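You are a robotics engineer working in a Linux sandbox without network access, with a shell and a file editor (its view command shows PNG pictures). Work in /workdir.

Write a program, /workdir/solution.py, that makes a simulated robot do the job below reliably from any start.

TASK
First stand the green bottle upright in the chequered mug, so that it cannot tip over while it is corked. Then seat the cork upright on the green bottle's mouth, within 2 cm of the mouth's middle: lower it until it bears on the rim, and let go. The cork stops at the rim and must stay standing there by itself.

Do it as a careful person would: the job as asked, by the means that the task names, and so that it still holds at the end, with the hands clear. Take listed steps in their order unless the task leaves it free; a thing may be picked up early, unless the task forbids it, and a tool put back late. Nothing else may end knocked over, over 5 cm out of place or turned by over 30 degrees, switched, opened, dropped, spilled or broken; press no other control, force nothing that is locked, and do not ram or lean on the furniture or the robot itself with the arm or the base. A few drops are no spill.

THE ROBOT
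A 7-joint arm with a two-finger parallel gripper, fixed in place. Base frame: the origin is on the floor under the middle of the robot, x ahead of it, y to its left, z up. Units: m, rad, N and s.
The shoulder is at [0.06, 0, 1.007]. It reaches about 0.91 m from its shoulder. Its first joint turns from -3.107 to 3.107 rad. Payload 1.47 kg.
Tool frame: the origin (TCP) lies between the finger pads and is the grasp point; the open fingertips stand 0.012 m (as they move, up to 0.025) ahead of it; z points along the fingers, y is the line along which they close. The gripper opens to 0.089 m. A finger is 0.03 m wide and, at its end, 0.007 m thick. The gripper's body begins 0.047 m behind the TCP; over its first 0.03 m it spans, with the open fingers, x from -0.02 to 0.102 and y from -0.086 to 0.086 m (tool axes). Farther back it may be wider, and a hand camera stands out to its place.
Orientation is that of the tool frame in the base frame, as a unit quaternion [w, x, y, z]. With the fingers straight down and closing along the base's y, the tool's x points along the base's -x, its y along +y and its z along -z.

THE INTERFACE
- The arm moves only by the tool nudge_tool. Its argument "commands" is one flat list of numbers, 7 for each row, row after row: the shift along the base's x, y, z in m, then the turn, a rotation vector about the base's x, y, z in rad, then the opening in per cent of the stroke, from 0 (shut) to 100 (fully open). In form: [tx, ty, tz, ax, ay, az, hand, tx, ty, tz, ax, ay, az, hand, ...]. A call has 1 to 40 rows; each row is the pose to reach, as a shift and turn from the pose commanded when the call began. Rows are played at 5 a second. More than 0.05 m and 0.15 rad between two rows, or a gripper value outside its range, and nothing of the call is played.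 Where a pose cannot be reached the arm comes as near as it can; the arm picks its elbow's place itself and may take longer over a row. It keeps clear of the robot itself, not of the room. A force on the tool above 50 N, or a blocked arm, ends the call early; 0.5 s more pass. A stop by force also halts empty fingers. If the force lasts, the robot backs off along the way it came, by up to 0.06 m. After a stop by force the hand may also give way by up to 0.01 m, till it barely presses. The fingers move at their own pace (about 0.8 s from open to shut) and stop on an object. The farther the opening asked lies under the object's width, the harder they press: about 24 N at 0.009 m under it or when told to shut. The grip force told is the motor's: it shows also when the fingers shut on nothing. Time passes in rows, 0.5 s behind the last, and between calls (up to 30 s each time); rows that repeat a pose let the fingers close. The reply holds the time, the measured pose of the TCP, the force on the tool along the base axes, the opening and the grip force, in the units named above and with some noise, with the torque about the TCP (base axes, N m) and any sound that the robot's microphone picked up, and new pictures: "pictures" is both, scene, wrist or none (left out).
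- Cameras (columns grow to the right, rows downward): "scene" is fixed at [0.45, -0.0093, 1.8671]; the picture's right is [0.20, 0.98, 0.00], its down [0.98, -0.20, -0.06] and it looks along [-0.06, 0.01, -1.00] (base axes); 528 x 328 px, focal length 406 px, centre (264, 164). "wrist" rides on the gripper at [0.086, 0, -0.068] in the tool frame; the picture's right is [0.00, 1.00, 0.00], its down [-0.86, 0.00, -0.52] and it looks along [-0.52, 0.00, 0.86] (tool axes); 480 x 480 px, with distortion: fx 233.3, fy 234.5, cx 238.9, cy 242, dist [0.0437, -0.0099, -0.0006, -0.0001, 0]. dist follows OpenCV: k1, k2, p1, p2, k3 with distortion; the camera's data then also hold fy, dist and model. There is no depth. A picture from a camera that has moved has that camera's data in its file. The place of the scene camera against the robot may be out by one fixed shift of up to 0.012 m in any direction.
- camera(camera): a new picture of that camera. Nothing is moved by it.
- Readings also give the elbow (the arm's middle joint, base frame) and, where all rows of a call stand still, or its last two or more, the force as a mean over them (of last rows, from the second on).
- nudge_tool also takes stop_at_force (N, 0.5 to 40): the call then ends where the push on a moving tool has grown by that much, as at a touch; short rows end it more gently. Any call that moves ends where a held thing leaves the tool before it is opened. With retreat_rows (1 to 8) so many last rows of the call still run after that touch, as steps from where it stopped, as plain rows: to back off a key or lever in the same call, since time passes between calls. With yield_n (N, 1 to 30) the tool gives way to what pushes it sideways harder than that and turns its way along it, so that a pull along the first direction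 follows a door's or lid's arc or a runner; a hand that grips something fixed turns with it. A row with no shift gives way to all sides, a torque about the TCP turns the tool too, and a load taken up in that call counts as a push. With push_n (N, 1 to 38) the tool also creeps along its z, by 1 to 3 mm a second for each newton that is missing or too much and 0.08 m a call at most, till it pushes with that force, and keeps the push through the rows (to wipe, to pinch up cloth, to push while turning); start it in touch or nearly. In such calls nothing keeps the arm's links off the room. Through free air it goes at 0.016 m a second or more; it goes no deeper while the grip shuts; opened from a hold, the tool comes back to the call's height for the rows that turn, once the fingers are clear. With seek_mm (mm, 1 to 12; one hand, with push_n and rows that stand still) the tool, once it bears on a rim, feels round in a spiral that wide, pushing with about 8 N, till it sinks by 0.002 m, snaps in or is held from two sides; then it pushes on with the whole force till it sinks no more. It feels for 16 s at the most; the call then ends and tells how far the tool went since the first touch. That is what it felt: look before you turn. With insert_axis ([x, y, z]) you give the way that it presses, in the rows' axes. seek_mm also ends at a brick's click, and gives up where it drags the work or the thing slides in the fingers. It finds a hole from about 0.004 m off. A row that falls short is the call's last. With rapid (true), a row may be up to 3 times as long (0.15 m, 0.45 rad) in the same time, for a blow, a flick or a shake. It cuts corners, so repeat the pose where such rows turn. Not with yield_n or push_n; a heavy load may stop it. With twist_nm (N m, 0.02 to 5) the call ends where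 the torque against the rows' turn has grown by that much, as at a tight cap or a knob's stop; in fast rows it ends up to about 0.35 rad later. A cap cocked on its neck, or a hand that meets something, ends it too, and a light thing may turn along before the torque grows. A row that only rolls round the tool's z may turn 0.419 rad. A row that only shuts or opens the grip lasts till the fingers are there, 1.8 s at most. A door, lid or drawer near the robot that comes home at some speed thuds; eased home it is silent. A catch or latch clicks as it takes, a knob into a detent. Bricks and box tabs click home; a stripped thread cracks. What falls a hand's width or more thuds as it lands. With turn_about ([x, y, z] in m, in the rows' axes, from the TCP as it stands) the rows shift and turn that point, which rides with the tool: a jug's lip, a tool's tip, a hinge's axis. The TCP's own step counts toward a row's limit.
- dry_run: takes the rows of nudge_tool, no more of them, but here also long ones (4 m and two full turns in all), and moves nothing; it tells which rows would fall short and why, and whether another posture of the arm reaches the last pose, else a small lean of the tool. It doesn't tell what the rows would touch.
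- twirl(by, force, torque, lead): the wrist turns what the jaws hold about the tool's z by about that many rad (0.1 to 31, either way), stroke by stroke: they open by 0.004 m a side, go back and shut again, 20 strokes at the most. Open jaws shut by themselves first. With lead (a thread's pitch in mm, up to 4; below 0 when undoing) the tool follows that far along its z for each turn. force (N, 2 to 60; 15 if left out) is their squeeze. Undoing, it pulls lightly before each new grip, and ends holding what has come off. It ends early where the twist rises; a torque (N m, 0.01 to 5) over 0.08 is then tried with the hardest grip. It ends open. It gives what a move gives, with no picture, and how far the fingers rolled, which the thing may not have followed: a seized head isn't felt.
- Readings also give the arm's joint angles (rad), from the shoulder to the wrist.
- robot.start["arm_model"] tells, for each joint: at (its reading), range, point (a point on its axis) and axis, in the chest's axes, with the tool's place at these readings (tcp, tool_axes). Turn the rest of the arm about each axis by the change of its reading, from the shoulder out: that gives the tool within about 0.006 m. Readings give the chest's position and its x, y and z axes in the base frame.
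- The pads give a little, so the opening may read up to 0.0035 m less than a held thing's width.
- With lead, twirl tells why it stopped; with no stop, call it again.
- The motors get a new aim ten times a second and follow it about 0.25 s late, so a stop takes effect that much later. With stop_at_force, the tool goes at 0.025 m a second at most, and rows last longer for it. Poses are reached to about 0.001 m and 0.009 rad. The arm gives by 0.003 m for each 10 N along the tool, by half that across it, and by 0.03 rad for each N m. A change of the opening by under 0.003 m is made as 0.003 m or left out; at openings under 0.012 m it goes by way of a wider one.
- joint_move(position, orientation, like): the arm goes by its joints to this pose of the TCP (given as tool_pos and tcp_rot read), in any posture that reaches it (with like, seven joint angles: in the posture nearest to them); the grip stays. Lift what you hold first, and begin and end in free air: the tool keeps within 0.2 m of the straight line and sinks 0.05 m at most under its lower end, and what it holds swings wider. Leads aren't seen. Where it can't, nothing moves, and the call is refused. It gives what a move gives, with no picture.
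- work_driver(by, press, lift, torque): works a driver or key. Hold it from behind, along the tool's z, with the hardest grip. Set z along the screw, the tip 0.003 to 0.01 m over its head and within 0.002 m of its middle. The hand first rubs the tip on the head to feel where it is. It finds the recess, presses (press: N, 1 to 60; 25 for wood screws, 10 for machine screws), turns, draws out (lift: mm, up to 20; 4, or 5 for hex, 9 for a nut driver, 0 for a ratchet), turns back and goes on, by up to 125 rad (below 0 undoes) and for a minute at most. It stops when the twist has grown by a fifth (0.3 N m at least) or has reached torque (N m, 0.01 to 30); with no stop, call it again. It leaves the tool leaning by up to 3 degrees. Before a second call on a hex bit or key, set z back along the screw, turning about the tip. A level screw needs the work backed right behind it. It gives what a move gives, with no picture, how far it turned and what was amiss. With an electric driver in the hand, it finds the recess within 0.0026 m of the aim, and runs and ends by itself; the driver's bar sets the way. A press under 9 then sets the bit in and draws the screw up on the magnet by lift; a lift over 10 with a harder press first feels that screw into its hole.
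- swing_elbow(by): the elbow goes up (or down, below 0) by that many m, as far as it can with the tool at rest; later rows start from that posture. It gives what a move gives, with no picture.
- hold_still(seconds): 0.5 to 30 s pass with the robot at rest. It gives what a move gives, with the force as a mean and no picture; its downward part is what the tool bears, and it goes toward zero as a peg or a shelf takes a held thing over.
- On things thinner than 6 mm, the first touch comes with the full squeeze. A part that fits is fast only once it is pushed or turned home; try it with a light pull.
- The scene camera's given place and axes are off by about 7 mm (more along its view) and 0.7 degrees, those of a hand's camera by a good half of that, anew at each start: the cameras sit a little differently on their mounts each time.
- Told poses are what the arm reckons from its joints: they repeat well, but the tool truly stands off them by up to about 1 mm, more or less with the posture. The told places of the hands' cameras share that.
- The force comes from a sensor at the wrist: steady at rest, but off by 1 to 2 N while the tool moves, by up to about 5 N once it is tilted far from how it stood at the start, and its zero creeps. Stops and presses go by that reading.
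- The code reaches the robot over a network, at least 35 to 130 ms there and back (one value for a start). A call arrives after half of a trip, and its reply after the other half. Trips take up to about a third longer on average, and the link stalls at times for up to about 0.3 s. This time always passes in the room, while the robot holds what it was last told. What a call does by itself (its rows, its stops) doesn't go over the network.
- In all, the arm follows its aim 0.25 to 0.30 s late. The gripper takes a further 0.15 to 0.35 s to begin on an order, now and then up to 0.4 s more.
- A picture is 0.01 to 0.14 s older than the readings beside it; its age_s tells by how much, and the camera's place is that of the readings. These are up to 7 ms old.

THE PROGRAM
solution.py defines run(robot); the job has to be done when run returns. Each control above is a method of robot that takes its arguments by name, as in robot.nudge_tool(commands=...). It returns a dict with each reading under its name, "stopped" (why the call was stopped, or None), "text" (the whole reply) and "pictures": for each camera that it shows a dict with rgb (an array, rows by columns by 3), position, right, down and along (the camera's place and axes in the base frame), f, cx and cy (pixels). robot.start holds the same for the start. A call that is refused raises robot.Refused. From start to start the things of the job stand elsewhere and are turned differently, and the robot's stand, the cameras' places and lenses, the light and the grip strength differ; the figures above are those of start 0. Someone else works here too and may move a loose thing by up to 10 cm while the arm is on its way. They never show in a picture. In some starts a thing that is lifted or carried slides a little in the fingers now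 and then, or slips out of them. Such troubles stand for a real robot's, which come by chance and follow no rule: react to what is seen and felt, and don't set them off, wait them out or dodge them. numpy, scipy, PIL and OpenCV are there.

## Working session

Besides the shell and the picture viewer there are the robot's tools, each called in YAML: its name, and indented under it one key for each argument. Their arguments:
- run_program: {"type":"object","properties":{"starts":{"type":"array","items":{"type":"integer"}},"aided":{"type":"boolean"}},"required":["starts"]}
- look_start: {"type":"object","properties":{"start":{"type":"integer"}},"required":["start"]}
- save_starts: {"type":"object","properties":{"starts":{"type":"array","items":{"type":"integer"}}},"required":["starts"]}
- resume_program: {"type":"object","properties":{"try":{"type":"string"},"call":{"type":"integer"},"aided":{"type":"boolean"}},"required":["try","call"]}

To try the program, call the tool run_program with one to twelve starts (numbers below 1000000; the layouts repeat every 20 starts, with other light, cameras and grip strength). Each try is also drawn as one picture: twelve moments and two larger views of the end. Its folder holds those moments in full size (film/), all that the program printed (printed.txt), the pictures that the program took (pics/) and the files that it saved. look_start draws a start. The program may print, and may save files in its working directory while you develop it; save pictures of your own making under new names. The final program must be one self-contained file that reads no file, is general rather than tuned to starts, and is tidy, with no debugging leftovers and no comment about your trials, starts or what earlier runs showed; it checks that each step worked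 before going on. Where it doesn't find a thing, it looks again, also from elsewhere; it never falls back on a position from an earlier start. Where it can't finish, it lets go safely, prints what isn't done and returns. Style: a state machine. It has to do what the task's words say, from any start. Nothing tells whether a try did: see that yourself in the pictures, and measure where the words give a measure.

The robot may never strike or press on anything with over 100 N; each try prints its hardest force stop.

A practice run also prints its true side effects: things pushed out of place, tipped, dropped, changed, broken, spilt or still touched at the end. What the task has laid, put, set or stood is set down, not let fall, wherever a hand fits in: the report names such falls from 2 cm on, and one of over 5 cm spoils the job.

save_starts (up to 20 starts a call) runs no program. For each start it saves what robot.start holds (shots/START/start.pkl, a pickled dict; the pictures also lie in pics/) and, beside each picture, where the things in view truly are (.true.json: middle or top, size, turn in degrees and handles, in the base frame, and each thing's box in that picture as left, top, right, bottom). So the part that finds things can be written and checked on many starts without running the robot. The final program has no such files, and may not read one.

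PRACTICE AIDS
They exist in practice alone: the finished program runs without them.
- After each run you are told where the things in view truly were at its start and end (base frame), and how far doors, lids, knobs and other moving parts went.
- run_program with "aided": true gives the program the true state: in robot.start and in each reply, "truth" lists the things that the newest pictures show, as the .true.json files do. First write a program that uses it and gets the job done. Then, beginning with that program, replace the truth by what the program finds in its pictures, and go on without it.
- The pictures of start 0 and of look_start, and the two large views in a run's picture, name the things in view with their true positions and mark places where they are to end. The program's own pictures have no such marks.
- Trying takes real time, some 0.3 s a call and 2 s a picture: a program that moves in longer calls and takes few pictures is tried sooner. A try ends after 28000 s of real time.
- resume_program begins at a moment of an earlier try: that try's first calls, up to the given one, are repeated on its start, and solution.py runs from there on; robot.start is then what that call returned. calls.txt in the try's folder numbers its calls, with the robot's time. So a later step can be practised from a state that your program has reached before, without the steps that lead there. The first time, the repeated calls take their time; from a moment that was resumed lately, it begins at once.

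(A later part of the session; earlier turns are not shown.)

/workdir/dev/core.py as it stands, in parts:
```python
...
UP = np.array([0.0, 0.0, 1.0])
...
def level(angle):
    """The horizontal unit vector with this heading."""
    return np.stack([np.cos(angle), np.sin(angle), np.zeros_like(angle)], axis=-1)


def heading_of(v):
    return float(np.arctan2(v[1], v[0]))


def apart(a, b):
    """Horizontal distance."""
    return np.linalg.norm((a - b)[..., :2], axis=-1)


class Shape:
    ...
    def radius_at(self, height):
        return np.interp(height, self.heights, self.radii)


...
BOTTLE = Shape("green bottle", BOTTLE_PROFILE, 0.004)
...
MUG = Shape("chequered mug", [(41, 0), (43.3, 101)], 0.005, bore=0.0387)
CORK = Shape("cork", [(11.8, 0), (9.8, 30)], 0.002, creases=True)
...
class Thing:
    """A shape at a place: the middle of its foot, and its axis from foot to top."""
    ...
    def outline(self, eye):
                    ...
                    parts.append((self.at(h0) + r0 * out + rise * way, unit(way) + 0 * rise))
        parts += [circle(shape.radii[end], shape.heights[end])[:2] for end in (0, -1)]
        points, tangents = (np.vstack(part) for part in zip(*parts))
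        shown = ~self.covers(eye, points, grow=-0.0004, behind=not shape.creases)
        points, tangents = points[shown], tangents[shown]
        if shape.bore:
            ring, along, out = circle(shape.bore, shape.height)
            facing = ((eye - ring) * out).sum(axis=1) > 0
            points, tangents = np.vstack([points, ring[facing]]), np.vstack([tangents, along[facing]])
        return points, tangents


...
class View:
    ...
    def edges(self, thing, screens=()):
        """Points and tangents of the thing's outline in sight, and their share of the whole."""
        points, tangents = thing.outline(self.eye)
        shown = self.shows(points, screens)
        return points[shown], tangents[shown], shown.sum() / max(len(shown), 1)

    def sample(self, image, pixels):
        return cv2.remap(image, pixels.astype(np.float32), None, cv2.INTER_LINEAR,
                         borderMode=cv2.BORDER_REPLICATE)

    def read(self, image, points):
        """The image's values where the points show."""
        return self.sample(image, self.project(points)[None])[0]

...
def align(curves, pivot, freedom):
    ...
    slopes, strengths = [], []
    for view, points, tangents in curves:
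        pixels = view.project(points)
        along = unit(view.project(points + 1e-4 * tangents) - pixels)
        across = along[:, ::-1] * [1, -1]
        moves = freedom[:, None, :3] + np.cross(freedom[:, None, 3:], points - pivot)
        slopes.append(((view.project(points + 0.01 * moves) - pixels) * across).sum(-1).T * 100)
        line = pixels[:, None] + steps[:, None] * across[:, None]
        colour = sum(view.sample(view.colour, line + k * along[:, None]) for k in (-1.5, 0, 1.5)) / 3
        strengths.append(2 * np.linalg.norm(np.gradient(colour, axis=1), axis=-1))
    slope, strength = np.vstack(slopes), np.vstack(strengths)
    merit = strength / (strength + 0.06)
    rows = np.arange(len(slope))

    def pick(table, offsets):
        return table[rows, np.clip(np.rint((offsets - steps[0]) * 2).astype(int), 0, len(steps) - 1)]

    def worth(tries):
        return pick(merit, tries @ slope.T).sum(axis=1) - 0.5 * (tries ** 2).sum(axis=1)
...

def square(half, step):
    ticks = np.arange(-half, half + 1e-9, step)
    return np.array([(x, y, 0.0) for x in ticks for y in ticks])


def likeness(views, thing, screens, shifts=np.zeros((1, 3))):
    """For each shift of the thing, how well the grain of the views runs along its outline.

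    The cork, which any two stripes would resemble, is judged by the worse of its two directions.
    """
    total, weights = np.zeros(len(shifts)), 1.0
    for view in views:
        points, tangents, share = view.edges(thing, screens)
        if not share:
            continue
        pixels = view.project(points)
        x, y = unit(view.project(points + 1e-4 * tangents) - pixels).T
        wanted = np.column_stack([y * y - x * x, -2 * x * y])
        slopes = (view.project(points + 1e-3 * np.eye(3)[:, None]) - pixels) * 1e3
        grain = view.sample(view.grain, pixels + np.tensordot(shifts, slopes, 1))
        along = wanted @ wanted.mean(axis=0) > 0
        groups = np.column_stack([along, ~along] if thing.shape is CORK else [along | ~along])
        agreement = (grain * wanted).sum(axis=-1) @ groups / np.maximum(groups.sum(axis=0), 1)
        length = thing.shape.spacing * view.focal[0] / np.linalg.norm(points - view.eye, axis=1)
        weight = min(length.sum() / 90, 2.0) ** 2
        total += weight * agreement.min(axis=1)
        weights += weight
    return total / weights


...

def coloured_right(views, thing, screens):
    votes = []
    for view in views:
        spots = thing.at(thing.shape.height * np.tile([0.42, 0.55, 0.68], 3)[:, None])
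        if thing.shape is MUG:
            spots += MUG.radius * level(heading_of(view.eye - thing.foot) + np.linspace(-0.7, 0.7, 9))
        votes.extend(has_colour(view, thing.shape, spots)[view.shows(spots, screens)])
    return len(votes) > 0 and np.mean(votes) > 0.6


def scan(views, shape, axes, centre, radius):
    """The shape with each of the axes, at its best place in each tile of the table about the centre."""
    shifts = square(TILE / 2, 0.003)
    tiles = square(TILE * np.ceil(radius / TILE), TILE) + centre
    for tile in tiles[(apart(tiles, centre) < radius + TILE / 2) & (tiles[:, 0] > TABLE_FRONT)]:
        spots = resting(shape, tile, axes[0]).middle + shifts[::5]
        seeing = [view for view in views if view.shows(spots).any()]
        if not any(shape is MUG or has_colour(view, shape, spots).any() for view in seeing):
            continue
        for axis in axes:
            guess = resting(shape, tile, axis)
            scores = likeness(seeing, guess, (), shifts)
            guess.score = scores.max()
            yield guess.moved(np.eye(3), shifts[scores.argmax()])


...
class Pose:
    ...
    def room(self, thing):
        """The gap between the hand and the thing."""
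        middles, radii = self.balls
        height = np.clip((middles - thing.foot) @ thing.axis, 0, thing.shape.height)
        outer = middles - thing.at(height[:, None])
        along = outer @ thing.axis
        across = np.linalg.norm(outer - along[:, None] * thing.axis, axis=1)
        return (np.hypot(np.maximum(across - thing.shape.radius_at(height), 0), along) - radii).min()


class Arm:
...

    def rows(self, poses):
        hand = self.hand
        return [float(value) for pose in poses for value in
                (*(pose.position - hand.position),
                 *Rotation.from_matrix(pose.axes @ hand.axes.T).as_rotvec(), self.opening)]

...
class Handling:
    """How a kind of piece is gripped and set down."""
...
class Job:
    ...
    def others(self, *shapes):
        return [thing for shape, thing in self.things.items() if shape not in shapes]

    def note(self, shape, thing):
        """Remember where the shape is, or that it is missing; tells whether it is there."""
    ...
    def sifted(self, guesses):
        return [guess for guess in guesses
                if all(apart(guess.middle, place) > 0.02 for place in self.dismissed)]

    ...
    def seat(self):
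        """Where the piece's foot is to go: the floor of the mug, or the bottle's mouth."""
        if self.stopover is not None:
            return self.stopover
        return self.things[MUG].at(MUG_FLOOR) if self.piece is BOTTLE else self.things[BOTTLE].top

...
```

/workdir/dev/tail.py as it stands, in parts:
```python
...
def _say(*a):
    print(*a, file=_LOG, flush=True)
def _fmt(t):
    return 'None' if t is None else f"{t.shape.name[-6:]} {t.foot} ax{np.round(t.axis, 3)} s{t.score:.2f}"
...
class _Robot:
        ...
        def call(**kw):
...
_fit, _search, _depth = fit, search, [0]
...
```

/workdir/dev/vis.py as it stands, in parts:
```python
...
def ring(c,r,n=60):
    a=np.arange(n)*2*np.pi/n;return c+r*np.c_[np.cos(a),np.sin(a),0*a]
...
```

```bash
cd /workdir; cat dev/p4_job.py
```

```text
# ---------------------------------------------------------------- grasps

@dataclass
class Handling:
    """How a kind of piece is gripped and set down."""
    grip: float             # the TCP's height over the foot of the standing piece
    tilts: tuple            # of the hand, the most convenient first
    lying_grip: float       # the same for a piece that lies on its side
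    lying_tilts: tuple
    widths: tuple           # between which the fingers shut on it
    play: float             # how far it may turn in the fingers from one look to the next
    aim: float              # how well it must be in line with its seat before it is lowered
    seated: float           # how far from the middle of its seat it may stand


HANDLING = {
    BOTTLE: Handling(0.2, (22, 35, 50, 62), 0.105, (-25, -40, -12), (0.019, 0.064), 0.004, 0.004, 0.012),
    CORK: Handling(0.035, (20, 30, 5), 0.021, (-20, -35, -5, 10), (0.015, 0.028), 0.04, 0.0025, 0.007),
}
SWINGS = np.radians((28, 60, 90, 332, 300, 270, 135, 225, 180))


def grasp_of(thing, tilt, swing):
    """The tool's pose for gripping the thing.

    A lying thing is taken with the hand heading toward its top, so that tilting the hand stands it
    up. An overturned one is taken with the pads' front edge, so that it can be laid on its side.
    """
    handling = HANDLING[thing.shape]
    if not thing.lies:
        height = min(thing.foot[2], thing.top[2]) + handling.grip
        pose = Pose.swung(np.array([*thing.middle[:2], height]), tilt, swing)
        return pose if thing.axis[2] > 0 else pose.shifted(-0.01 * level(pose.heading))
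    spot = thing.at(handling.lying_grip)
    swing = np.clip((heading_of(thing.axis) - bearing(spot)) % (2 * np.pi), 0.2, 2 * np.pi - 0.2)
    pose = Pose.swung(spot, tilt, swing)
    lowest = spot[2] - FINGERTIP * np.cos(tilt) - PAD_HALF * abs(np.sin(tilt))
    return pose.shifted(-pose.axes[:, 2] * max(0.004, TABLE_Z + 0.003 - lowest) / np.cos(tilt))


def holding(held, spot, swing):
    """The pose that puts the held thing's foot at the spot: upright or, if overturned, on its side."""
    tilt = np.arctan2(-held.axis[0], -held.axis[2])
    if abs(tilt) > 2.2:
        tilt = tilt % -(2 * np.pi) + np.pi / 2
    pose = Pose.swung(spot, tilt, swing)
    return pose.shifted(-pose.axes @ held.foot)


def fit_in_hand(view, held, screens):
    """The held thing (tool frame) as the view shows it: it may have slid in the fingers."""
    hand, play = view.hand, HANDLING[held.shape].play
    thing = hand.to_base(held)
    across = hand.axes[:, 1]
    beside = np.cross(thing.axis, across)
    freedom = np.zeros((5, 6))
    freedom[:3, :3] = 0.003 * thing.axis, 0.0015 * beside, 0.001 * across
    freedom[3:, 3:] = play * across, min(play, 0.015) * beside
    best, least = thing, -1.0
    for slide in np.arange(0, 0.04, 0.007):
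        guess = fit([view], thing.moved(np.eye(3), -slide * UP), freedom, screens, hand.position)
        alike = likeness([view], guess, screens)[0]
        if guess.score > CLEAR and alike > least:
            best, least = guess, alike + 0.05
    return hand.to_tool(best)


# ---------------------------------------------------------------- the job

HEADROOM = 0.025
ROOMY = 0.04            # a gap round the hand that also takes in the mug's handle
LOOKOUT_Z = 1.15
LOOKOUTS = [Pose.swung(SHOULDER + radius * level(np.radians(angle)), 0.0).raised(LOOKOUT_Z)
            for radius, angle in ((0.4, 20), (0.4, -12), (0.4, -45), (0.48, -25), (0.48, 5),
                                  (0.48, 35), (0.35, 55), (0.3, 0))]
WIDE_TURN = 1.3
MAX_VISITS = 30


class Job:
    """The state machine. Each state is a method that returns the next state.

    unfold -> survey, then for the bottle and after it for the cork:
    approach -> close_in -> grip -> carry -> aim -> lower -> release -> check.
    A thing that is not where it was leads to find, one that slips out to after_slip.
    """

    def __init__(self, robot):
        self.arm = Arm(robot)
        self.mounts = []        # measurements of the hand camera's mounting error
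        self.things = {}        # what stands about, by shape
        self.last_seen = {}     # where to begin looking for a thing that is missing
        self.dismissed = []     # places where the piece seemed to be but could not be taken
        self.piece = BOTTLE     # the shape to be placed next
        self.fallen = False     # whether the piece may have fallen over
        self.choice = None      # the tilt and swing that it is gripped with
        self.grasp = None
        self.held = None        # the piece in the tool's frame, while it is gripped
        self.origin = None      # the spot that it was taken from
        self.stopover = None    # a spot where it must be set down and gripped anew, if any
        self.misses = 0         # how often it was lowered in vain in this grip
        self.swing = SWING      # of the hand while it sets the piece down
        self.trouble = None

    def run(self):
        state, visits = self.unfold, Counter()
        while state:
            visits[state, self.piece] += 1
            if visits[state, self.piece] > MAX_VISITS:
                state = self.fail(f"the step '{state.__name__}' keeps failing")
            try:
                state = state()
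            except Slipped:
                state = self.after_slip
            except (Blocked, self.arm.robot.Refused):
                state = self.after_block

    def fail(self, trouble):
        self.trouble = trouble
        return self.give_up

    # ------------------------------------------------------------ seeing

    def others(self, *shapes):
        return [thing for shape, thing in self.things.items() if shape not in shapes]

    def note(self, shape, thing):
        """Remember where the shape is, or that it is missing; tells whether it is there."""
        if thing:
            self.things[shape] = thing
            self.last_seen.setdefault(shape, thing.middle)
        else:
            self.things.pop(shape, None)
        return thing is not None

    def snap(self):
        """A picture with the hand's pose; the first ones with open fingers calibrate the camera."""
        picture, hand = self.arm.picture(), self.arm.hand
        if len(self.mounts) < 5 and hand.width > OPEN_WIDTH - 0.001:
            mount, score = measure_mount(picture, hand)
            if score > 0.8:
                self.mounts.append(mount)
        return picture, hand

    def view_of(self, picture, hand):
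        return View(picture, hand, np.median(self.mounts or [np.zeros(6)], axis=0))

    def look(self):
        """A new view. It also tells how the held piece sits in the fingers by now."""
        view = self.view_of(*self.snap())
        if self.held:
            self.held = fit_in_hand(view, self.held, self.others())
            view.screens = [view.hand.to_base(self.held)]
        return view

    def confirm(self, views, shape, guesses):
        """Whether the views bear out one of the guesses for the shape."""
        return self.note(shape, best_of(views, guesses, self.others(shape)))

    def guesses(self, views, shape, centre=SHOULDER, radius=0.95):
        """Where on the table about the centre the views seem to show the shape."""
        fallen = self.fallen and shape is self.piece
        return self.sifted(search(views, shape, centre, radius, self.others(shape), fallen))

    def sifted(self, guesses):
        return [guess for guess in guesses
                if all(apart(guess.middle, place) > 0.02 for place in self.dismissed)]

    def track(self, view, shape):
        """Whether the view shows the thing, where it was or moved a little."""
        thing = self.things[shape]
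        guesses = [thing]
        if shape is CORK and self.fallen and thing.foot[2] < TABLE_Z + 0.05:
            guesses.append(resting(shape, thing.middle, -thing.axis))
        guesses += [guess for guess in self.guesses([view], shape, thing.middle, 0.13)
                    if guess.offset(thing) > 0.012]
        return self.confirm([view], shape, guesses)

    def seat(self):
        """Where the piece's foot is to go: the floor of the mug, or the bottle's mouth."""
        if self.stopover is not None:
            return self.stopover
        return self.things[MUG].at(MUG_FLOOR) if self.piece is BOTTLE else self.things[BOTTLE].top

    def track_seat(self, view):
        """Whether the seat is there, as far as the view can tell; its place is brought up to date."""
        if self.stopover is not None:
            return True
        mug = self.things[MUG]
        if view.edges(mug, self.others(MUG))[2] > 0.2 and not self.track(view, MUG):
            return False
        if self.piece is CORK and not self.confirm([view], BOTTLE, [self.bottle_in_mug()]):
            return self.note(MUG, None)
        return True

    def bottle_in_mug(self):
        """Where the bottle is expected once it stands in the mug."""
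        floor, bottle = self.things[MUG].at(MUG_FLOOR), self.things.get(BOTTLE)
        if bottle and apart(bottle.foot, floor) < HANDLING[BOTTLE].seated:
            floor[:2] = bottle.foot[:2]
        return Thing(BOTTLE, floor, UP)

    # ------------------------------------------------------------ planning

    def route(self, goal):
        """The way to the goal: up, across over everything that stands about, and down."""
        here = self.arm.pose
        if apart(here.position, goal.position) < 0.02 and here.turn_to(goal) < 0.15:
            return [goal]
        tallest = max([TABLE_Z + BOTTLE.height] + [thing.highest for thing in self.others()])
        z = tallest + max(here.sag, goal.sag)
        if self.held:
            line = np.linspace(here.position, goal.position, 30)
            below = [thing.highest for thing in self.others() if apart(line, thing.top).min() < 0.13]
            z = max(z, max([TABLE_Z + 0.05] + below) + np.linalg.norm(self.held.foot))
        z += HEADROOM
        return [end.raised(z) for end in (here, goal) if end.position[2] < z - 0.005] + [goal]

    def face(self, goal):
        """Make a wide turn of the empty hand beforehand, high up and by the joints."""
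        here = self.arm.pose
        if not self.held and abs(goal.heading - here.heading) > WIDE_TURN:
            self.arm.move(here.raised(LOOKOUT_Z))
            self.arm.unfold(Pose(within(goal.position, 0.42), goal.heading, 0.0).raised(LOOKOUT_Z))

    def can_go(self, way):
        """Whether the arm can travel to the way's first pose and go on through the others."""
        if any(np.linalg.norm(pose.wrist - SHOULDER) > ARM_SPAN for pose in way):
            return False
        self.face(way[0])
        return self.arm.reaches(self.route(way[0]) + way[1:])

    def travel(self, goal):
        self.face(goal)
        self.arm.move(*self.route(goal))

    def choose(self, ways):
        """Of the ways (lists of poses, by key) the key of a roomy one that is in reach, or None."""
        def room(way):
            poses = self.arm.split(self.route(way[0]) + way[1:], 0.04, 1.0)[-12:]
            gaps = [pose.room(thing) for pose in poses for thing in self.others(self.piece)]
            return round(min(gaps + [ROOMY]), 2)

        rooms = {key: room(way) for key, way in ways.items()}
        keys = sorted((key for key in ways if rooms[key] > 0), key=lambda key: -rooms[key])
        return next((key for key in keys if self.can_go(ways[key])), None)

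    def standoff(self, grasp):
        """The pose back along the fingers at which the hand is over all that is near the grasp."""
        near = [thing.highest for thing in self.others() if grasp.room(thing) < ROOMY]
        rise = max(near + [TABLE_Z + CORK.height]) + grasp.sag + 0.02 - grasp.position[2]
        return grasp.shifted(-grasp.axes[:, 2] * max(rise, 0.045) / np.cos(grasp.tilt))

    def over_seat(self, gap, swing=None):
        """The pose that holds the piece with its foot this far over its seat."""
        return holding(self.held, self.seat() + gap * UP, self.swing if swing is None else swing)

    def entry_gap(self):
        """How far over its seat the piece's foot is clear of it."""
        mug = self.things[MUG]
        depth = mug.top[2] - self.seat()[2] if apart(self.seat(), mug.foot) < MUG.bore else 0.0
        return 0.015 + max(depth, 0.0)

    def lookouts(self, shape):
        """Poses to look for the shape from: about where it was seen last, then all around."""
        poses = list(LOOKOUTS)
        if shape in self.last_seen:
            place = within(self.last_seen[shape], 0.55)
            ahead, left = level(bearing(place) + np.array([0, np.pi / 2]))
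            poses[:0] = [Pose.swung(place - back * ahead + aside * left, 0.0).raised(1.1)
                         for back, aside in ((0.05, 0.15), (0.16, 0.0), (0.05, -0.15))]
        if self.held:
            z = TABLE_Z + BOTTLE.height + np.linalg.norm(self.held.foot) + HEADROOM
            here = self.arm.pose
            tilt = np.clip(here.tilt, 0.0, 0.6)
            poses = [Pose.swung(pose.position, tilt, here.swing).raised(max(z, LOOKOUT_Z))
                     for pose in poses]
        return poses

    # ------------------------------------------------------------ states

    def unfold(self):
        """Bring the arm into its working posture."""
        self.arm.unfold(LOOKOUTS[0])
        self.arm.set_fingers(OPEN_WIDTH)
        return self.survey

    def survey(self):
        """Look over the table from three places and note what stands on it."""
        shots = [self.snap()]
        for pose in LOOKOUTS[1:3]:
            self.travel(pose)
            shots.append(self.snap())
        views = [self.view_of(*shot) for shot in shots]
        for shape in (MUG, BOTTLE, OTHER_BOTTLE, CORK):
            self.confirm(views, shape, self.guesses(views, shape))
        return self.resume

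    def resume(self):
        """Go on with the piece, once it and its seat are known."""
        if self.missing():
            return self.find
        return self.carry if self.held else self.approach

    def missing(self):
        """The first shape that is needed next and whose place is not known, or None."""
        needed = [MUG] + [BOTTLE] * (self.piece is CORK) + [self.piece] * (not self.held)
        return next((shape for shape in needed if shape not in self.things), None)

    def find(self):
        """Look for what is missing from one place after another."""
        shape, views = self.missing(), []
        for pose in self.lookouts(shape):
            if self.can_go([pose]):
                self.travel(pose)
                views = views[-2:] + [self.look()]
                if len(views) == 3 and self.spot(views, shape):
                    return self.resume
        if shape is self.piece and not self.fallen:
            self.fallen, self.dismissed = True, []
            return self.find
        return self.fail(f"the {shape.name} is nowhere to be found within reach")

    def spot(self, views, shape):
        """Whether the views show the shape on its seat, near its last place or anywhere else."""
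        guesses = []
        if shape is BOTTLE:
            guesses.append(self.bottle_in_mug())
        if shape is CORK:
            guesses.append(Thing(CORK, self.things[BOTTLE].top, UP))
        if shape not in (MUG, self.piece):
            return self.confirm(views, shape, guesses)
        near = self.guesses(views, shape, self.last_seen.get(shape, SHOULDER), 0.25)
        return (self.confirm(views, shape, self.sifted(guesses) + near)
                or self.confirm(views, shape, self.guesses(views, shape)))

    def approach(self):
        """Bring the open hand before the piece and see whether it is still there."""
        thing, handling, ways = self.things[self.piece], HANDLING[self.piece], {}
        for swing in SWINGS[:1] if thing.lies else SWINGS:
            for tilt in np.radians(handling.lying_tilts if thing.lies else handling.tilts):
                grasp = grasp_of(thing, tilt, swing)
                ways[tilt, swing] = [self.standoff(grasp), grasp, grasp.shifted(0.04 * UP)]
        self.choice = self.choose(ways)
        if self.choice:
            standoff, self.grasp, _ = ways[self.choice]
            self.travel(standoff)
            if self.track(self.look(), self.piece):
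                return self.close_in if self.follow(thing) else self.approach
        self.dismissed.append(thing.middle)
        self.note(self.piece, None)
        return self.find

    def follow(self, before):
        """Suit the grasp to where the piece is seen now, unless that needs a new approach."""
        thing = self.things[self.piece]
        grasp = grasp_of(thing, *self.choice)
        if thing.offset(before) > 0.012 or grasp.turn_to(self.grasp) > 0.4:
            return False
        self.grasp = grasp
        return True

    def close_in(self):
        """Bring the fingers round the piece and see that it is between them."""
        thing, retreat = self.things[self.piece], self.standoff(self.grasp)
        touched = self.arm.feel(self.grasp, force=4)
        if self.track(self.look(), self.piece) and not touched and self.follow(thing):
            return self.grip if self.things[self.piece].offset(thing) < 0.003 else self.close_in
        self.arm.move(retreat, step=0.015)
        return self.resume

    def grip(self):
        """Shut the fingers, lift the piece a little and see that it has come along."""
        thing = self.things[self.piece]
        self.arm.set_fingers(0.0)
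        narrowest, widest = HANDLING[self.piece].widths
        if not narrowest < self.arm.hand.width < widest:
            self.arm.set_fingers(OPEN_WIDTH)
            self.arm.move(self.standoff(self.grasp), step=0.015)
            return self.approach
        held = self.arm.hand.to_tool(thing)
        self.held = held = Thing(self.piece, held.foot * [1, 0, 1], unit(held.axis * [1, 0, 1]))
        self.note(self.piece, None)
        self.arm.loaded, self.dismissed, self.misses = True, [], 0
        self.arm.move(self.arm.pose.shifted(0.03 * UP), step=0.015)
        self.look()
        self.origin = thing.foot
        if thing.axis[2] < -0.7:
            self.stopover = resting(self.piece, thing.middle, level(0.0)).foot
        elif self.piece is BOTTLE and thing.lies:
            self.stopover = self.origin = resting(self.piece, thing.middle, UP).foot
        elif self.piece is BOTTLE and self.held.offset(held) > 0.012:
            self.stopover = self.origin
        return self.carry

    def carry(self):
        """Take the piece to its seat; the bottle first stops beside the mug, which it would hide."""
        gap = self.entry_gap() + HEADROOM
        swings = [swing for swing in SWINGS if abs(swing - self.arm.pose.swing) < 2.5]
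        self.swing = self.choose({swing: [self.over_seat(gap, swing), self.over_seat(0.0, swing)]
                                  for swing in swings})
        if self.swing is None:
            return self.fail(f"the place for the {self.piece.name} is out of reach")
        over = self.over_seat(gap)
        if self.piece is BOTTLE and self.stopover is None:
            side = np.sign((self.arm.pose.position - over.position) @ over.axes[:, 1])
            over = over.shifted(0.09 * side * over.axes[:, 1] - 0.04 * level(over.heading))
        self.travel(over)
        return self.aim if self.track_seat(self.look()) else self.resume

    def aim(self):
        """Hold the piece just over its seat until a look shows the two in line."""
        goal = self.over_seat(self.entry_gap())
        if apart(self.arm.pose.position, goal.position) > 0.01:
            self.arm.move(goal.shifted(HEADROOM * UP), goal, step=0.02)
        else:
            self.arm.move(goal, step=0.01)
        if not self.track_seat(self.look()):
            return self.resume
        return self.lower if apart(self.miss(), 0.0) < HANDLING[self.piece].aim else self.aim

    def miss(self):
        """Where the held piece's foot is, counted from its seat."""
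        return self.arm.hand.to_base(self.held).foot - self.seat()

    def lower(self):
        """Lower the piece until it bears, and see that it does so on its seat."""
        start = self.arm.pose
        end = start.shifted(-self.miss())
        touched = self.miss()[2] > 0.03 and self.arm.feel(end.shifted(0.012 * UP), force=3)
        touched = touched or self.arm.feel(end.shifted(-0.008 * UP), force=2, step=0.002)
        if self.track_seat(self.look()) and touched:
            miss = self.miss()
            if abs(miss[2]) < 0.007 and apart(miss, 0.0) < HANDLING[self.piece].seated:
                return self.release
        self.arm.move(start.shifted(HEADROOM * UP), step=0.015)
        self.misses += 1
        if self.piece is BOTTLE and self.misses > 1:
            self.stopover = self.origin
        return self.resume

    def release(self):
        """Let go and draw the hand back along the fingers."""
        thing = self.arm.hand.to_base(self.held)
        self.let_go()
        if self.stopover is None:
            self.note(self.piece, Thing(self.piece, np.array([*thing.foot[:2], self.seat()[2]]), UP))
            return self.check
        self.stopover = None
        self.note(self.piece, resting(self.piece, thing.middle, thing.axis))
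        return self.approach

    def let_go(self):
        self.held = None
        self.arm.set_fingers(self.arm.hand.width + 0.035)
        self.arm.move(self.arm.pose.shifted(-0.065 * self.arm.hand.axes[:, 2]), step=0.015)
        self.arm.set_fingers(OPEN_WIDTH)

    def check(self):
        """See from two places that the piece stands upright on its seat by itself."""
        views = [self.look()]
        self.last_seen[self.piece] = self.seat()
        self.travel(self.lookouts(self.piece)[0])
        views.append(self.look())
        if not self.confirm(views, self.piece, [self.things[self.piece]]):
            self.fallen = True
            return self.find
        if apart(self.things[self.piece].foot, self.seat()) > HANDLING[self.piece].seated:
            return self.approach
        if self.piece is CORK:
            return self.finish
        self.piece, self.fallen = CORK, False
        return self.resume

    def finish(self):
        print("The green bottle stands in the mug and the cork stands on its mouth.")

    def after_slip(self):
        """The piece has fallen: get clear of it, and find out where it is."""
        if self.held:
            print(f"The {self.piece.name} has slipped out of the fingers.")
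            self.last_seen[self.piece] = self.arm.hand.to_base(self.held).middle
        self.held, self.stopover, self.fallen, self.arm.loaded = None, None, True, False
        self.travel(self.lookouts(self.piece)[0])
        self.arm.set_fingers(OPEN_WIDTH)
        return self.resume

    def after_block(self):
        """A move was stopped or refused: rise and look again."""
        self.arm.feel(self.arm.pose.shifted(0.04 * UP), force=10)
        if not self.held:
            self.arm.set_fingers(OPEN_WIDTH)
            self.note(self.piece, None)
        return self.resume

    def give_up(self):
        """Put back what is held, get clear, and tell what is left undone."""
        with suppress(Slipped, Blocked, self.arm.robot.Refused):
            if self.held:
                self.travel(self.grasp.shifted(0.03 * UP))
                self.arm.feel(self.grasp.shifted(-0.005 * UP), force=3)
                self.let_go()
            self.travel(LOOKOUTS[0])
        undone = "The green bottle is not in the mug and the" if self.piece is BOTTLE else "The"
        print(f"{undone} cork is not on the bottle: {self.trouble}.")


def run(robot):
    Job(robot).run()
```

```bash
cd /workdir/dev; cat tail.py summ.py setup_cork.py setup_bottle.py sheet.py; awk 'length>100{print FILENAME": "FNR": "length}' p1_vision.py p2_search.py p3_arm.py p4_job.py
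```

```text
# ================================================================ development recorder
import pickle, time
np.set_printoptions(precision=4, suppress=True, linewidth=200)
_LOG = open('log.txt', 'w'); _SHOTS = []; _J = []
def _say(*a):
    print(*a, file=_LOG, flush=True)
def _fmt(t):
    return 'None' if t is None else f"{t.shape.name[-6:]} {t.foot} ax{np.round(t.axis, 3)} s{t.score:.2f}"
def _truth(r):
    out = {}
    for t in r.get('truth', []) or []:
        n = {'deposit bottle': 'b', 'table mug': 'm', 'bottle cork': 'c'}.get(t['name'])
        if n == 'b' and t['centre'][1] > .26: n = 'brown'
        if n: out[n] = t
    return out
class _Robot:
    def __init__(s, robot):
        s._r = robot; s.start = robot.start; s.Refused = robot.Refused; s.n = 0; s.state = ''
    def __getattr__(s, name):
        def call(**kw):
            s.n += 1
            try: r = getattr(s._r, name)(**kw)
            except s.Refused as e:
                _say(f'  #{s.n} {name} REFUSED {e}'); raise
            if name == 'camera':
                h = _J[0].arm.hand; T = _truth(r)
                _SHOTS.append(dict(tag=s.state, cam='wrist', pic=r['pictures']['wrist'], p=h.position, R=h.axes, w=h.width, truth=T,
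                                   things={k.name: (t.foot, t.axis) for k, t in _J[0].things.items()}))
                _say(f'  #{s.n} shot {len(_SHOTS)-1}', ' '.join(f"{k}{v.get('centre', v.get('top'))}{v.get('tilt', '')}" for k, v in T.items() if k != 'brown'))
            elif name == 'dry_run':
                _say(f'  #{s.n} dry', r['text'][:150])
            else:
                _say(f"  #{s.n} {name} t{r['time_s']} {r['tool_pos']} w{r['gripper_width']} F{r['ft_force']} q{np.round(r['joint angles'], 1)} {(r['stopped'] or '')[:70]}",
                     r['text'][r['text'].find('sound'):][:80].replace('\n', ' ') if 'sound' in r['text'] else '')
            return r
        return call
def _wrap_state(name):
    f = getattr(Job, name)
    def g(self):
        self.arm.robot.state = name; _say(f'== {name} {self.piece.name}'); return f(self)
    g.__name__ = name
    setattr(Job, name, g)
for _n in 'unfold survey resume find approach close_in grip carry aim lower release check after_slip after_block give_up put_down'.split():
    if hasattr(Job, _n): _wrap_state(_n)
_fit, _search, _depth = fit, search, [0]
def fit(views, thing, *a, **k):
    t = _fit(views, thing, *a, **k)
    if not _depth[0]: _say('     fit', _fmt(t), 'd', np.round((t.foot - thing.foot) * 1000, 1))
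    return t
def search(views, shape, *a, **k):
    t0 = time.process_time(); G = _search(views, shape, *a, **k)
    if a[1] > .2: _say('     search', shape.name, a[1], a[-1], len(views), len(G), f'{time.process_time() - t0:.1f}s')
    return G
_best_of = best_of
def best_of(views, guesses, screens):
    _depth[0] = 1; t = _best_of(views, guesses, screens); _depth[0] = 0
    _say('     fit', _fmt(t), *((f'l{likeness(views, t, screens)[0]:.2f}', 'd', np.round((t.foot - guesses[0].foot) * 1000, 1)) if t else (guesses[0].shape.name if guesses else '',)))
    return t
def run(robot):
    job = Job(_Robot(robot)); _J.append(job)
    try:
        if '_setup' in globals(): _setup(job)
        job.run()
    finally:
        pickle.dump(_SHOTS, open('log.pkl', 'wb')); pickle.dump(job.mounts, open('mounts.pkl', 'wb'))
import sys,glob,re
ab=dict(unfold='',survey='S',resume='',find='FIND',approach='a',close_in='c',grip='g',carry='y',aim='m',lower='l',release='r',check='k|',after_slip='SLIP',after_block='BLOCK',give_up='GIVEUP',put_down='PUT')
for d in sorted(glob.glob(f'/workdir/runs/{sys.argv[1]}_*'),key=lambda s:int(s.split('start')[-1].split('_')[0])):
    try: L=open(d+'/log.txt').read().split('\n')
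    except FileNotFoundError: continue
    seq=' '.join(x for x in (ab.get(l.split()[1],l.split()[1]) for l in L if l.startswith('==')) if x)
    F=[l for l in L if l.startswith('     fit') and 'None' not in l]
    g=lambda k,l:float((re.search(' '+k+r'(\d\.\d\d)',l) or [0,1])[1])
    low=[f"{l.split()[1][:3]}{g('s',l)}/{g('l',l)}" for l in F if g('s',l)<.75 or g('l',l)<.33]
    none=sum('fit None' in l for l in L);short=sum('fall short' in l for l in L)
    print(d.split('/')[-1],seq,low,f'none:{none}' if none else '',f'short:{short}' if short else '')


def _setup(job):
    """Practice only: after the bottle is placed, lay the cork down or drop it, then let the job go on."""
    import random
    rng = random.Random(int(sum(job.arm.hand.position) * 1e5) + int(job.arm.robot.start['pictures']['wrist']['rgb'].sum()))
    carry, done = Job.carry, []
    def wrapped(self):
        if self.piece is CORK and len(done) < 2 and self.stopover is None:
            done.append(1); _say('== DROP cork')
            p = self.arm.pose; m = self.things[MUG].foot
            at = np.array([m[0] + rng.uniform(-.08, .0), m[1] + rng.uniform(.16, .27), rng.uniform(.83, .9)])
            goal = Pose.swung(at, np.radians(rng.uniform(35, 55) if p.tilt < 0 else rng.uniform(-25, -5)), np.radians(rng.uniform(20, 90) if p.swing < 3.1 else rng.uniform(270, 340)))
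            if len(done) == 1: goal = Pose.swung(at, np.radians(rng.choice([-45, -55, -60])), np.radians(rng.uniform(130, 170)))
            self.arm.move(*self.route(goal))
            self.arm.set_fingers(.06); self.arm.robot.hold_still(seconds=2)
            raise Slipped
        return carry(self)
    wrapped.__name__ = 'carry'; Job.carry = wrapped


def _setup(job):
    """Practice only: let the bottle fall over once, then let the job go on."""
    import random
    rng = random.Random(int(job.arm.robot.start['pictures']['wrist']['rgb'].sum()))
    carry, done = Job.carry, []
    def wrapped(self):
        if self.piece is BOTTLE and not done:
            done.append(1); _say('== DROP bottle')
            m = self.things[MUG].foot
            swing = rng.choice([.3, 1.0, 1.8, 2.5, 3.2, 4.0, 4.8, 5.6])
            c = np.array([.56, m[1] - .26, .775]); d = level(bearing(c) + swing)
            up = holding(self.held, c - .11 * d, swing)
            up = Pose(up.position, bearing(c) + swing, up.tilt)
            self.arm.move(*self.route(up.raised(1.1)), up)
            p = Pose(up.position, up.heading, up.tilt - .5); p = p.shifted(c - .11 * d - p.position - p.axes @ self.held.foot)
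            self.arm.move(p)
            self.arm.set_fingers(.088); self.arm.move(self.arm.pose.shifted(.08 * UP)); self.arm.robot.hold_still(seconds=3)
            raise Slipped
        return carry(self)
    wrapped.__name__ = 'carry'; Job.carry = wrapped
import pickle,sys,cv2,numpy as np
L=pickle.load(open(sys.argv[1]+'/log.pkl','rb'))
idx=[int(x) for x in sys.argv[2].split(',')] if len(sys.argv)>2 and sys.argv[2]!='all' else [i for i,e in enumerate(L) if e['cam']=='wrist']
sz=int(sys.argv[3]) if len(sys.argv)>3 else 320
n=1440//sz
ims=[]
for i in idx:
    e=L[i];im=cv2.resize(e['pic']['rgb'][:,:,::-1],(sz,sz),interpolation=cv2.INTER_AREA);cv2.putText(im,f"{i} {e['tag']}",(4,16),0,.55,(0,255,255),2);ims.append(im)
while len(ims)%n: ims.append(ims[0]*0)
cv2.imwrite('/workdir/dev/sheet.png',np.vstack([np.hstack(ims[i:i+n]) for i in range(0,len(ims),n)]))
p1_vision.py: 148: 102
p1_vision.py: 272: 101
p1_vision.py: 279: 101
p2_search.py: 67: 102
p2_search.py: 73: 104
p3_arm.py: 96: 101
p4_job.py: 19: 105
p4_job.py: 20: 103
p4_job.py: 44: 103
p4_job.py: 188: 102
p4_job.py: 216: 101
p4_job.py: 399: 101
p4_job.py: 449: 101
```

```bash
cd /workdir/dev; python3 - <<'E'
import re
def sub(f, pairs):
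    s=open(f).read()
    for a,b in pairs:
        assert s.count(a)==1,(f,a,s.count(a))
        s=s.replace(a,b)
    open(f,'w').write(s)
sub('p1_vision.py',[
("""            points, tangents = np.vstack([points, ring[facing]]), np.vstack([tangents, along[facing]])
""","""            return np.vstack([points, ring[facing]]), np.vstack([tangents, along[facing]])
"""),
("""        colour = sum(view.sample(view.colour, line + k * along[:, None]) for k in (-1.5, 0, 1.5)) / 3
        strengths.append(2 * np.linalg.norm(np.gradient(colour, axis=1), axis=-1))
""","""        beside = [view.sample(view.colour, line + k * along[:, None]) for k in (-1.5, 0, 1.5)]
        strengths.append(2 * np.linalg.norm(np.gradient(np.mean(beside, axis=0), axis=1), axis=-1))
"""),
("""        return table[rows, np.clip(np.rint((offsets - steps[0]) * 2).astype(int), 0, len(steps) - 1)]
""","""        columns = np.rint((offsets - steps[0]) * 2).astype(int)
        return table[rows, np.clip(columns, 0, len(steps) - 1)]
"""),
])
sub('p2_search.py',[
("""        points, tangents, share = view.edges(thing, screens)
        if not share:
""","""        points, tangents, _ = view.edges(thing, screens)
        if not len(points):
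"""),
("""            spots += MUG.radius * level(heading_of(view.eye - thing.foot) + np.linspace(-0.7, 0.7, 9))
""","""            facing = heading_of(view.eye - thing.foot)
            spots += MUG.radius * level(facing + np.linspace(-0.7, 0.7, 9))
"""),
('''def coloured_right(views, thing, screens):
''','''def coloured_right(views, thing, screens):
    """Whether most of what shows of the thing's middle has the colours of its kind."""
'''),
('''def square(half, step):
''','''def square(half, step):
    """A level grid of points about the origin."""
'''),
('''"""The shape with each of the axes, at its best place in each tile of the table about the centre."""''',
 '''"""The shape with each of the axes, at its best place in each tile about the centre."""'''),
])
sub('p3_arm.py',[
("""        across = np.linalg.norm(outer - along[:, None] * thing.axis, axis=1)
        return (np.hypot(np.maximum(across - thing.shape.radius_at(height), 0), along) - radii).min()
""","""        across = np.linalg.norm(outer - along[:, None] * thing.axis, axis=1)
        across = np.maximum(across - thing.shape.radius_at(height), 0)
        return (np.hypot(across, along) - radii).min()
"""),
('''    def rows(self, poses):
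''','''    def rows(self, poses):
        """The poses as the commands of one call."""
'''),
])
sub('p4_job.py',[
("""    BOTTLE: Handling(0.2, (22, 35, 50, 62), 0.105, (-25, -40, -12), (0.019, 0.064), 0.004, 0.004, 0.012),
    CORK: Handling(0.035, (20, 30, 5), 0.021, (-20, -35, -5, 10), (0.015, 0.028), 0.04, 0.0025, 0.007),
""","""    BOTTLE: Handling(grip=0.2, tilts=(22, 35, 50, 62),
                     lying_grip=0.105, lying_tilts=(-25, -40, -12),
                     widths=(0.019, 0.064), play=0.004, aim=0.004, seated=0.012),
    CORK: Handling(grip=0.035, tilts=(20, 30, 5),
                   lying_grip=0.021, lying_tilts=(-20, -35, -5, 10),
                   widths=(0.015, 0.028), play=0.04, aim=0.0025, seated=0.007),
"""),
("    tilts: tuple            # of the hand, the most convenient first","    tilts: tuple            # of the hand in degrees, the most convenient first"),
('''"""The pose that puts the held thing's foot at the spot: upright or, if overturned, on its side."""''',
 '''"""The pose that holds the thing's foot at the spot: upright or, if overturned, on its side."""'''),
('''"""Whether the seat is there, as far as the view can tell; its place is brought up to date."""''',
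 '''"""Whether the seat is there, as far as the view can tell; its place is updated."""'''),
("""            below = [thing.highest for thing in self.others() if apart(line, thing.top).min() < 0.13]
""","""            below = [thing.highest for thing in self.others()
                     if apart(line, thing.top).min() < 0.13]
"""),
('''"""Take the piece to its seat; the bottle first stops beside the mug, which it would hide."""''',
 '''"""Take the piece to its seat; the bottle stops beside the mug, so as not to hide it."""'''),
("""            self.note(self.piece, Thing(self.piece, np.array([*thing.foot[:2], self.seat()[2]]), UP))
""","""            foot = np.array([*thing.foot[:2], self.seat()[2]])
            self.note(self.piece, Thing(self.piece, foot, UP))
"""),
('''    def sifted(self, guesses):
''','''    def sifted(self, guesses):
        """The guesses, without those at places that have been dismissed."""
'''),
])
s=open('tail.py').read()
s=s.replace("def run(robot):","""_fih = fit_in_hand
def fit_in_hand(view, held, screens):
    _depth[0] = 1; t = _fih(view, held, screens); _depth[0] = 0
    _say('     fit', _fmt(t), 'inhand d', np.round((t.foot - held.foot) * 1000, 1))
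    return t
def run(robot):""")
open('tail.py','w').write(s)
E
awk 'length>100{print FILENAME": "FNR": "length}' p1_vision.py p2_search.py p3_arm.py p4_job.py; sh build.sh dev; python3 -c "import ast;ast.parse(open('/workdir/solution.py').read())"; wc -l core.py
```

```text
1138 core.py
```

run_program:
  starts: [72,73,74,75,76,77,78,79,60,61,62,63]

```text
start 72: the program ran to its end; ended at 81 s after 50 calls; force stops 0; side effects: none; picture: runs/010_start72/film.png
truly, at the start (base frame, m): deposit bottle middle [0.794, -0.12, 0.862], turned -149.0 degrees; table mug top [0.58, 0.11, 0.758], turned -75.0 degrees; bottle cork middle [0.5, 0.4, 0.765], turned -90.0 degrees; chequered mug middle [0.585, 0.092, 0.802], turned -75.0 degrees
truly, at the end (base frame, m): deposit bottle middle [0.581, 0.11, 0.87], turned -128.0 degrees; bottle cork middle [0.581, 0.111, 0.998], turned -120.0 degrees; chequered mug middle [0.585, 0.092, 0.802], turned -75.0 degrees; place mat middle [0.546, 0.123, 0.751], turned -90.0 degrees; deposit bottle middle [0.75, 0.4, 0.862], turned -90.0 degrees
The green bottle stands in the mug and the cork stands on its mouth.

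start 73: the program ran to its end; ended at 78 s after 50 calls; force stops 0; side effects: none; picture: runs/010_start73/film.png
truly, at the start (base frame, m): deposit bottle middle [0.543, -0.352, 0.862], turned 62.0 degrees; table mug top [0.63, 0.06, 0.758], turned -75.0 degrees; bottle cork middle [0.55, 0.35, 0.765], turned -90.0 degrees
truly, at the end (base frame, m): deposit bottle middle [0.63, 0.059, 0.87], turned 100.0 degrees; bottle cork middle [0.63, 0.059, 0.998], turned -119.0 degrees; chequered mug middle [0.635, 0.042, 0.802], turned -75.0 degrees; place mat middle [0.596, 0.073, 0.751], turned -90.0 degrees; deposit bottle middle [0.8, 0.35, 0.862], turned -90.0 degrees
The green bottle stands in the mug and the cork stands on its mouth.

start 74: the program ran to its end; ended at 75 s after 50 calls; force stops 0; side effects: none; picture: runs/010_start74/film.png
truly, at the start (base frame, m): deposit bottle middle [0.406, -0.226, 0.862], turned -64.0 degrees; table mug top [0.58, 0.06, 0.758], turned -75.0 degrees; bottle cork middle [0.5, 0.35, 0.765], turned -90.0 degrees
truly, at the end (base frame, m): deposit bottle middle [0.58, 0.059, 0.87], turned -25.0 degrees; bottle cork middle [0.58, 0.059, 0.998], turned -122.0 degrees; chequered mug middle [0.585, 0.042, 0.802], turned -75.0 degrees; place mat middle [0.546, 0.073, 0.751], turned -90.0 degrees; deposit bottle middle [0.75, 0.35, 0.862], turned -90.0 degrees
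The green bottle stands in the mug and the cork stands on its mouth.

start 75: the program ran to its end; ended at 72 s after 50 calls; force stops 0; side effects: none; picture: runs/010_start75/film.png
truly, at the start (base frame, m): deposit bottle middle [0.499, -0.326, 0.862], turned 78.0 degrees; table mug top [0.58, 0.06, 0.758], turned -75.0 degrees; bottle cork middle [0.5, 0.35, 0.765], turned -90.0 degrees
truly, at the end (base frame, m): deposit bottle middle [0.58, 0.059, 0.87], turned 121.0 degrees; bottle cork middle [0.58, 0.059, 0.998], turned -122.0 degrees; chequered mug middle [0.585, 0.042, 0.802], turned -75.0 degrees; place mat middle [0.546, 0.073, 0.751], turned -90.0 degrees; deposit bottle middle [0.75, 0.35, 0.862], turned -90.0 degrees
The green bottle stands in the mug and the cork stands on its mouth.

start 76: the program ran to its end; ended at 79 s after 50 calls; force stops 0; side effects: none; picture: runs/010_start76/film.png
truly, at the start (base frame, m): deposit bottle middle [0.726, -0.268, 0.862], turned -129.0 degrees; table mug top [0.58, 0.01, 0.758], turned -75.0 degrees; bottle cork middle [0.5, 0.3, 0.765], turned -90.0 degrees; chequered mug middle [0.585, -0.008, 0.802], turned -75.0 degrees
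truly, at the end (base frame, m): deposit bottle middle [0.581, 0.011, 0.87], turned -106.0 degrees; bottle cork middle [0.582, 0.011, 0.998], turned -124.0 degrees; chequered mug middle [0.585, -0.008, 0.802], turned -75.0 degrees; deposit bottle middle [0.75, 0.3, 0.862], turned -90.0 degrees; place mat middle [0.546, 0.024, 0.751], turned -90.0 degrees
The green bottle stands in the mug and the cork stands on its mouth.

start 77: the program ran to its end; ended at 91 s after 56 calls; force stops 0; side effects: none; picture: runs/010_start77/film.png
truly, at the start (base frame, m): deposit bottle middle [0.708, -0.365, 0.862], turned -90.0 degrees; table mug top [0.63, 0.01, 0.758], turned -75.0 degrees; bottle cork middle [0.55, 0.3, 0.765], turned -90.0 degrees
truly, at the end (base frame, m): deposit bottle middle [0.632, 0.013, 0.87], turned -55.0 degrees; bottle cork middle [0.632, 0.013, 0.998], turned -121.0 degrees; chequered mug middle [0.635, -0.008, 0.802], turned -75.0 degrees; place mat middle [0.596, 0.023, 0.751], turned -90.0 degrees; deposit bottle middle [0.8, 0.3, 0.862], turned -90.0 degrees
The green bottle stands in the mug and the cork stands on its mouth.

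start 78: the program ran to its end; ended at 74 s after 52 calls; force stops 0; side effects: none; picture: runs/010_start78/film.png
truly, at the start (base frame, m): deposit bottle middle [0.574, -0.383, 0.862], turned 73.0 degrees; table mug top [0.58, 0.06, 0.758], turned -75.0 degrees; bottle cork middle [0.5, 0.35, 0.765], turned -90.0 degrees; chequered mug middle [0.585, 0.042, 0.802], turned -75.0 degrees
truly, at the end (base frame, m): deposit bottle middle [0.58, 0.06, 0.87], turned 117.0 degrees; bottle cork middle [0.583, 0.061, 0.998], turned -121.0 degrees; chequered mug middle [0.585, 0.042, 0.802], turned -75.0 degrees; place mat middle [0.546, 0.074, 0.751], turned -90.0 degrees; deposit bottle middle [0.75, 0.35, 0.862], turned -90.0 degrees
The green bottle stands in the mug and the cork stands on its mouth.

start 79: the program ran to its end; ended at 73 s after 50 calls; force stops 0; side effects: none; picture: runs/010_start79/film.png
truly, at the start (base frame, m): deposit bottle middle [0.575, -0.324, 0.862], turned 99.0 degrees; table mug top [0.63, 0.06, 0.758], turned -75.0 degrees; bottle cork middle [0.55, 0.35, 0.765], turned -90.0 degrees
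truly, at the end (base frame, m): deposit bottle middle [0.63, 0.058, 0.87], turned 135.0 degrees; bottle cork middle [0.628, 0.057, 0.998], turned -119.0 degrees; chequered mug middle [0.635, 0.042, 0.802], turned -75.0 degrees; place mat middle [0.596, 0.073, 0.751], turned -90.0 degrees; deposit bottle middle [0.8, 0.35, 0.862], turned -90.0 degrees
The green bottle stands in the mug and the cork stands on its mouth.

start 60: the program ran to its end; ended at 77 s after 53 calls; force stops 0; side effects: none; picture: runs/010_start60/film.png
truly, at the start (base frame, m): deposit bottle middle [0.5, -0.268, 0.862], turned 175.0 degrees; table mug top [0.63, 0.11, 0.758], turned -75.0 degrees; bottle cork middle [0.55, 0.4, 0.765], turned -90.0 degrees
truly, at the end (base frame, m): deposit bottle middle [0.629, 0.108, 0.87], turned -143.0 degrees; bottle cork middle [0.63, 0.109, 0.998], turned -124.0 degrees; chequered mug middle [0.635, 0.092, 0.802], turned -75.0 degrees; place mat middle [0.596, 0.124, 0.751], turned -90.0 degrees; deposit bottle middle [0.8, 0.4, 0.862], turned -90.0 degrees
The green bottle stands in the mug and the cork stands on its mouth.

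start 61: the program ran to its end; ended at 84 s after 52 calls; force stops 0; side effects: none; picture: runs/010_start61/film.png
truly, at the start (base frame, m): deposit bottle middle [0.802, -0.232, 0.862], turned -111.0 degrees; table mug top [0.58, 0.01, 0.758], turned -75.0 degrees; bottle cork middle [0.5, 0.3, 0.765], turned -90.0 degrees
truly, at the end (base frame, m): deposit bottle middle [0.585, 0.013, 0.87], turned -92.0 degrees; bottle cork middle [0.585, 0.013, 0.998], turned -123.0 degrees; chequered mug middle [0.585, -0.008, 0.802], turned -75.0 degrees; deposit bottle middle [0.75, 0.3, 0.862], turned -90.0 degrees; place mat middle [0.546, 0.024, 0.751], turned -90.0 degrees
The green bottle stands in the mug and the cork stands on its mouth.

start 62: the program ran to its end; ended at 89 s after 98 calls; force stops 0; side effects: none; picture: runs/010_start62/film.png
truly, at the start (base frame, m): deposit bottle middle [0.842, -0.147, 0.862], turned -162.0 degrees; table mug top [0.63, 0.06, 0.758], turned -75.0 degrees; bottle cork middle [0.55, 0.35, 0.765], turned -90.0 degrees
truly, at the end (base frame, m): deposit bottle middle [0.842, -0.147, 0.862], turned -162.0 degrees; table mug top [0.63, 0.06, 0.758], turned -75.0 degrees; bottle cork middle [0.55, 0.35, 0.765], turned -90.0 degrees; chequered mug middle [0.635, 0.042, 0.802], turned -75.0 degrees; place mat middle [0.596, 0.073, 0.751], turned -90.0 degrees
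The green bottle is not in the mug and the cork is not on the bottle: the step 'approach' keeps failing.

start 63: the program ran to its end; ended at 72 s after 50 calls; force stops 0; side effects: none; picture: runs/010_start63/film.png
truly, at the start (base frame, m): deposit bottle middle [0.432, -0.237, 0.862], turned -28.0 degrees; table mug top [0.58, 0.11, 0.758], turned -75.0 degrees; bottle cork middle [0.5, 0.4, 0.765], turned -90.0 degrees; chequered mug middle [0.585, 0.092, 0.802], turned -75.0 degrees
truly, at the end (base frame, m): deposit bottle middle [0.58, 0.108, 0.87], turned 16.0 degrees; bottle cork middle [0.581, 0.108, 0.998], turned -121.0 degrees; chequered mug middle [0.585, 0.092, 0.802], turned -75.0 degrees; place mat middle [0.546, 0.123, 0.751], turned -90.0 degrees; deposit bottle middle [0.75, 0.4, 0.862], turned -90.0 degrees
The green bottle stands in the mug and the cork stands on its mouth.
```

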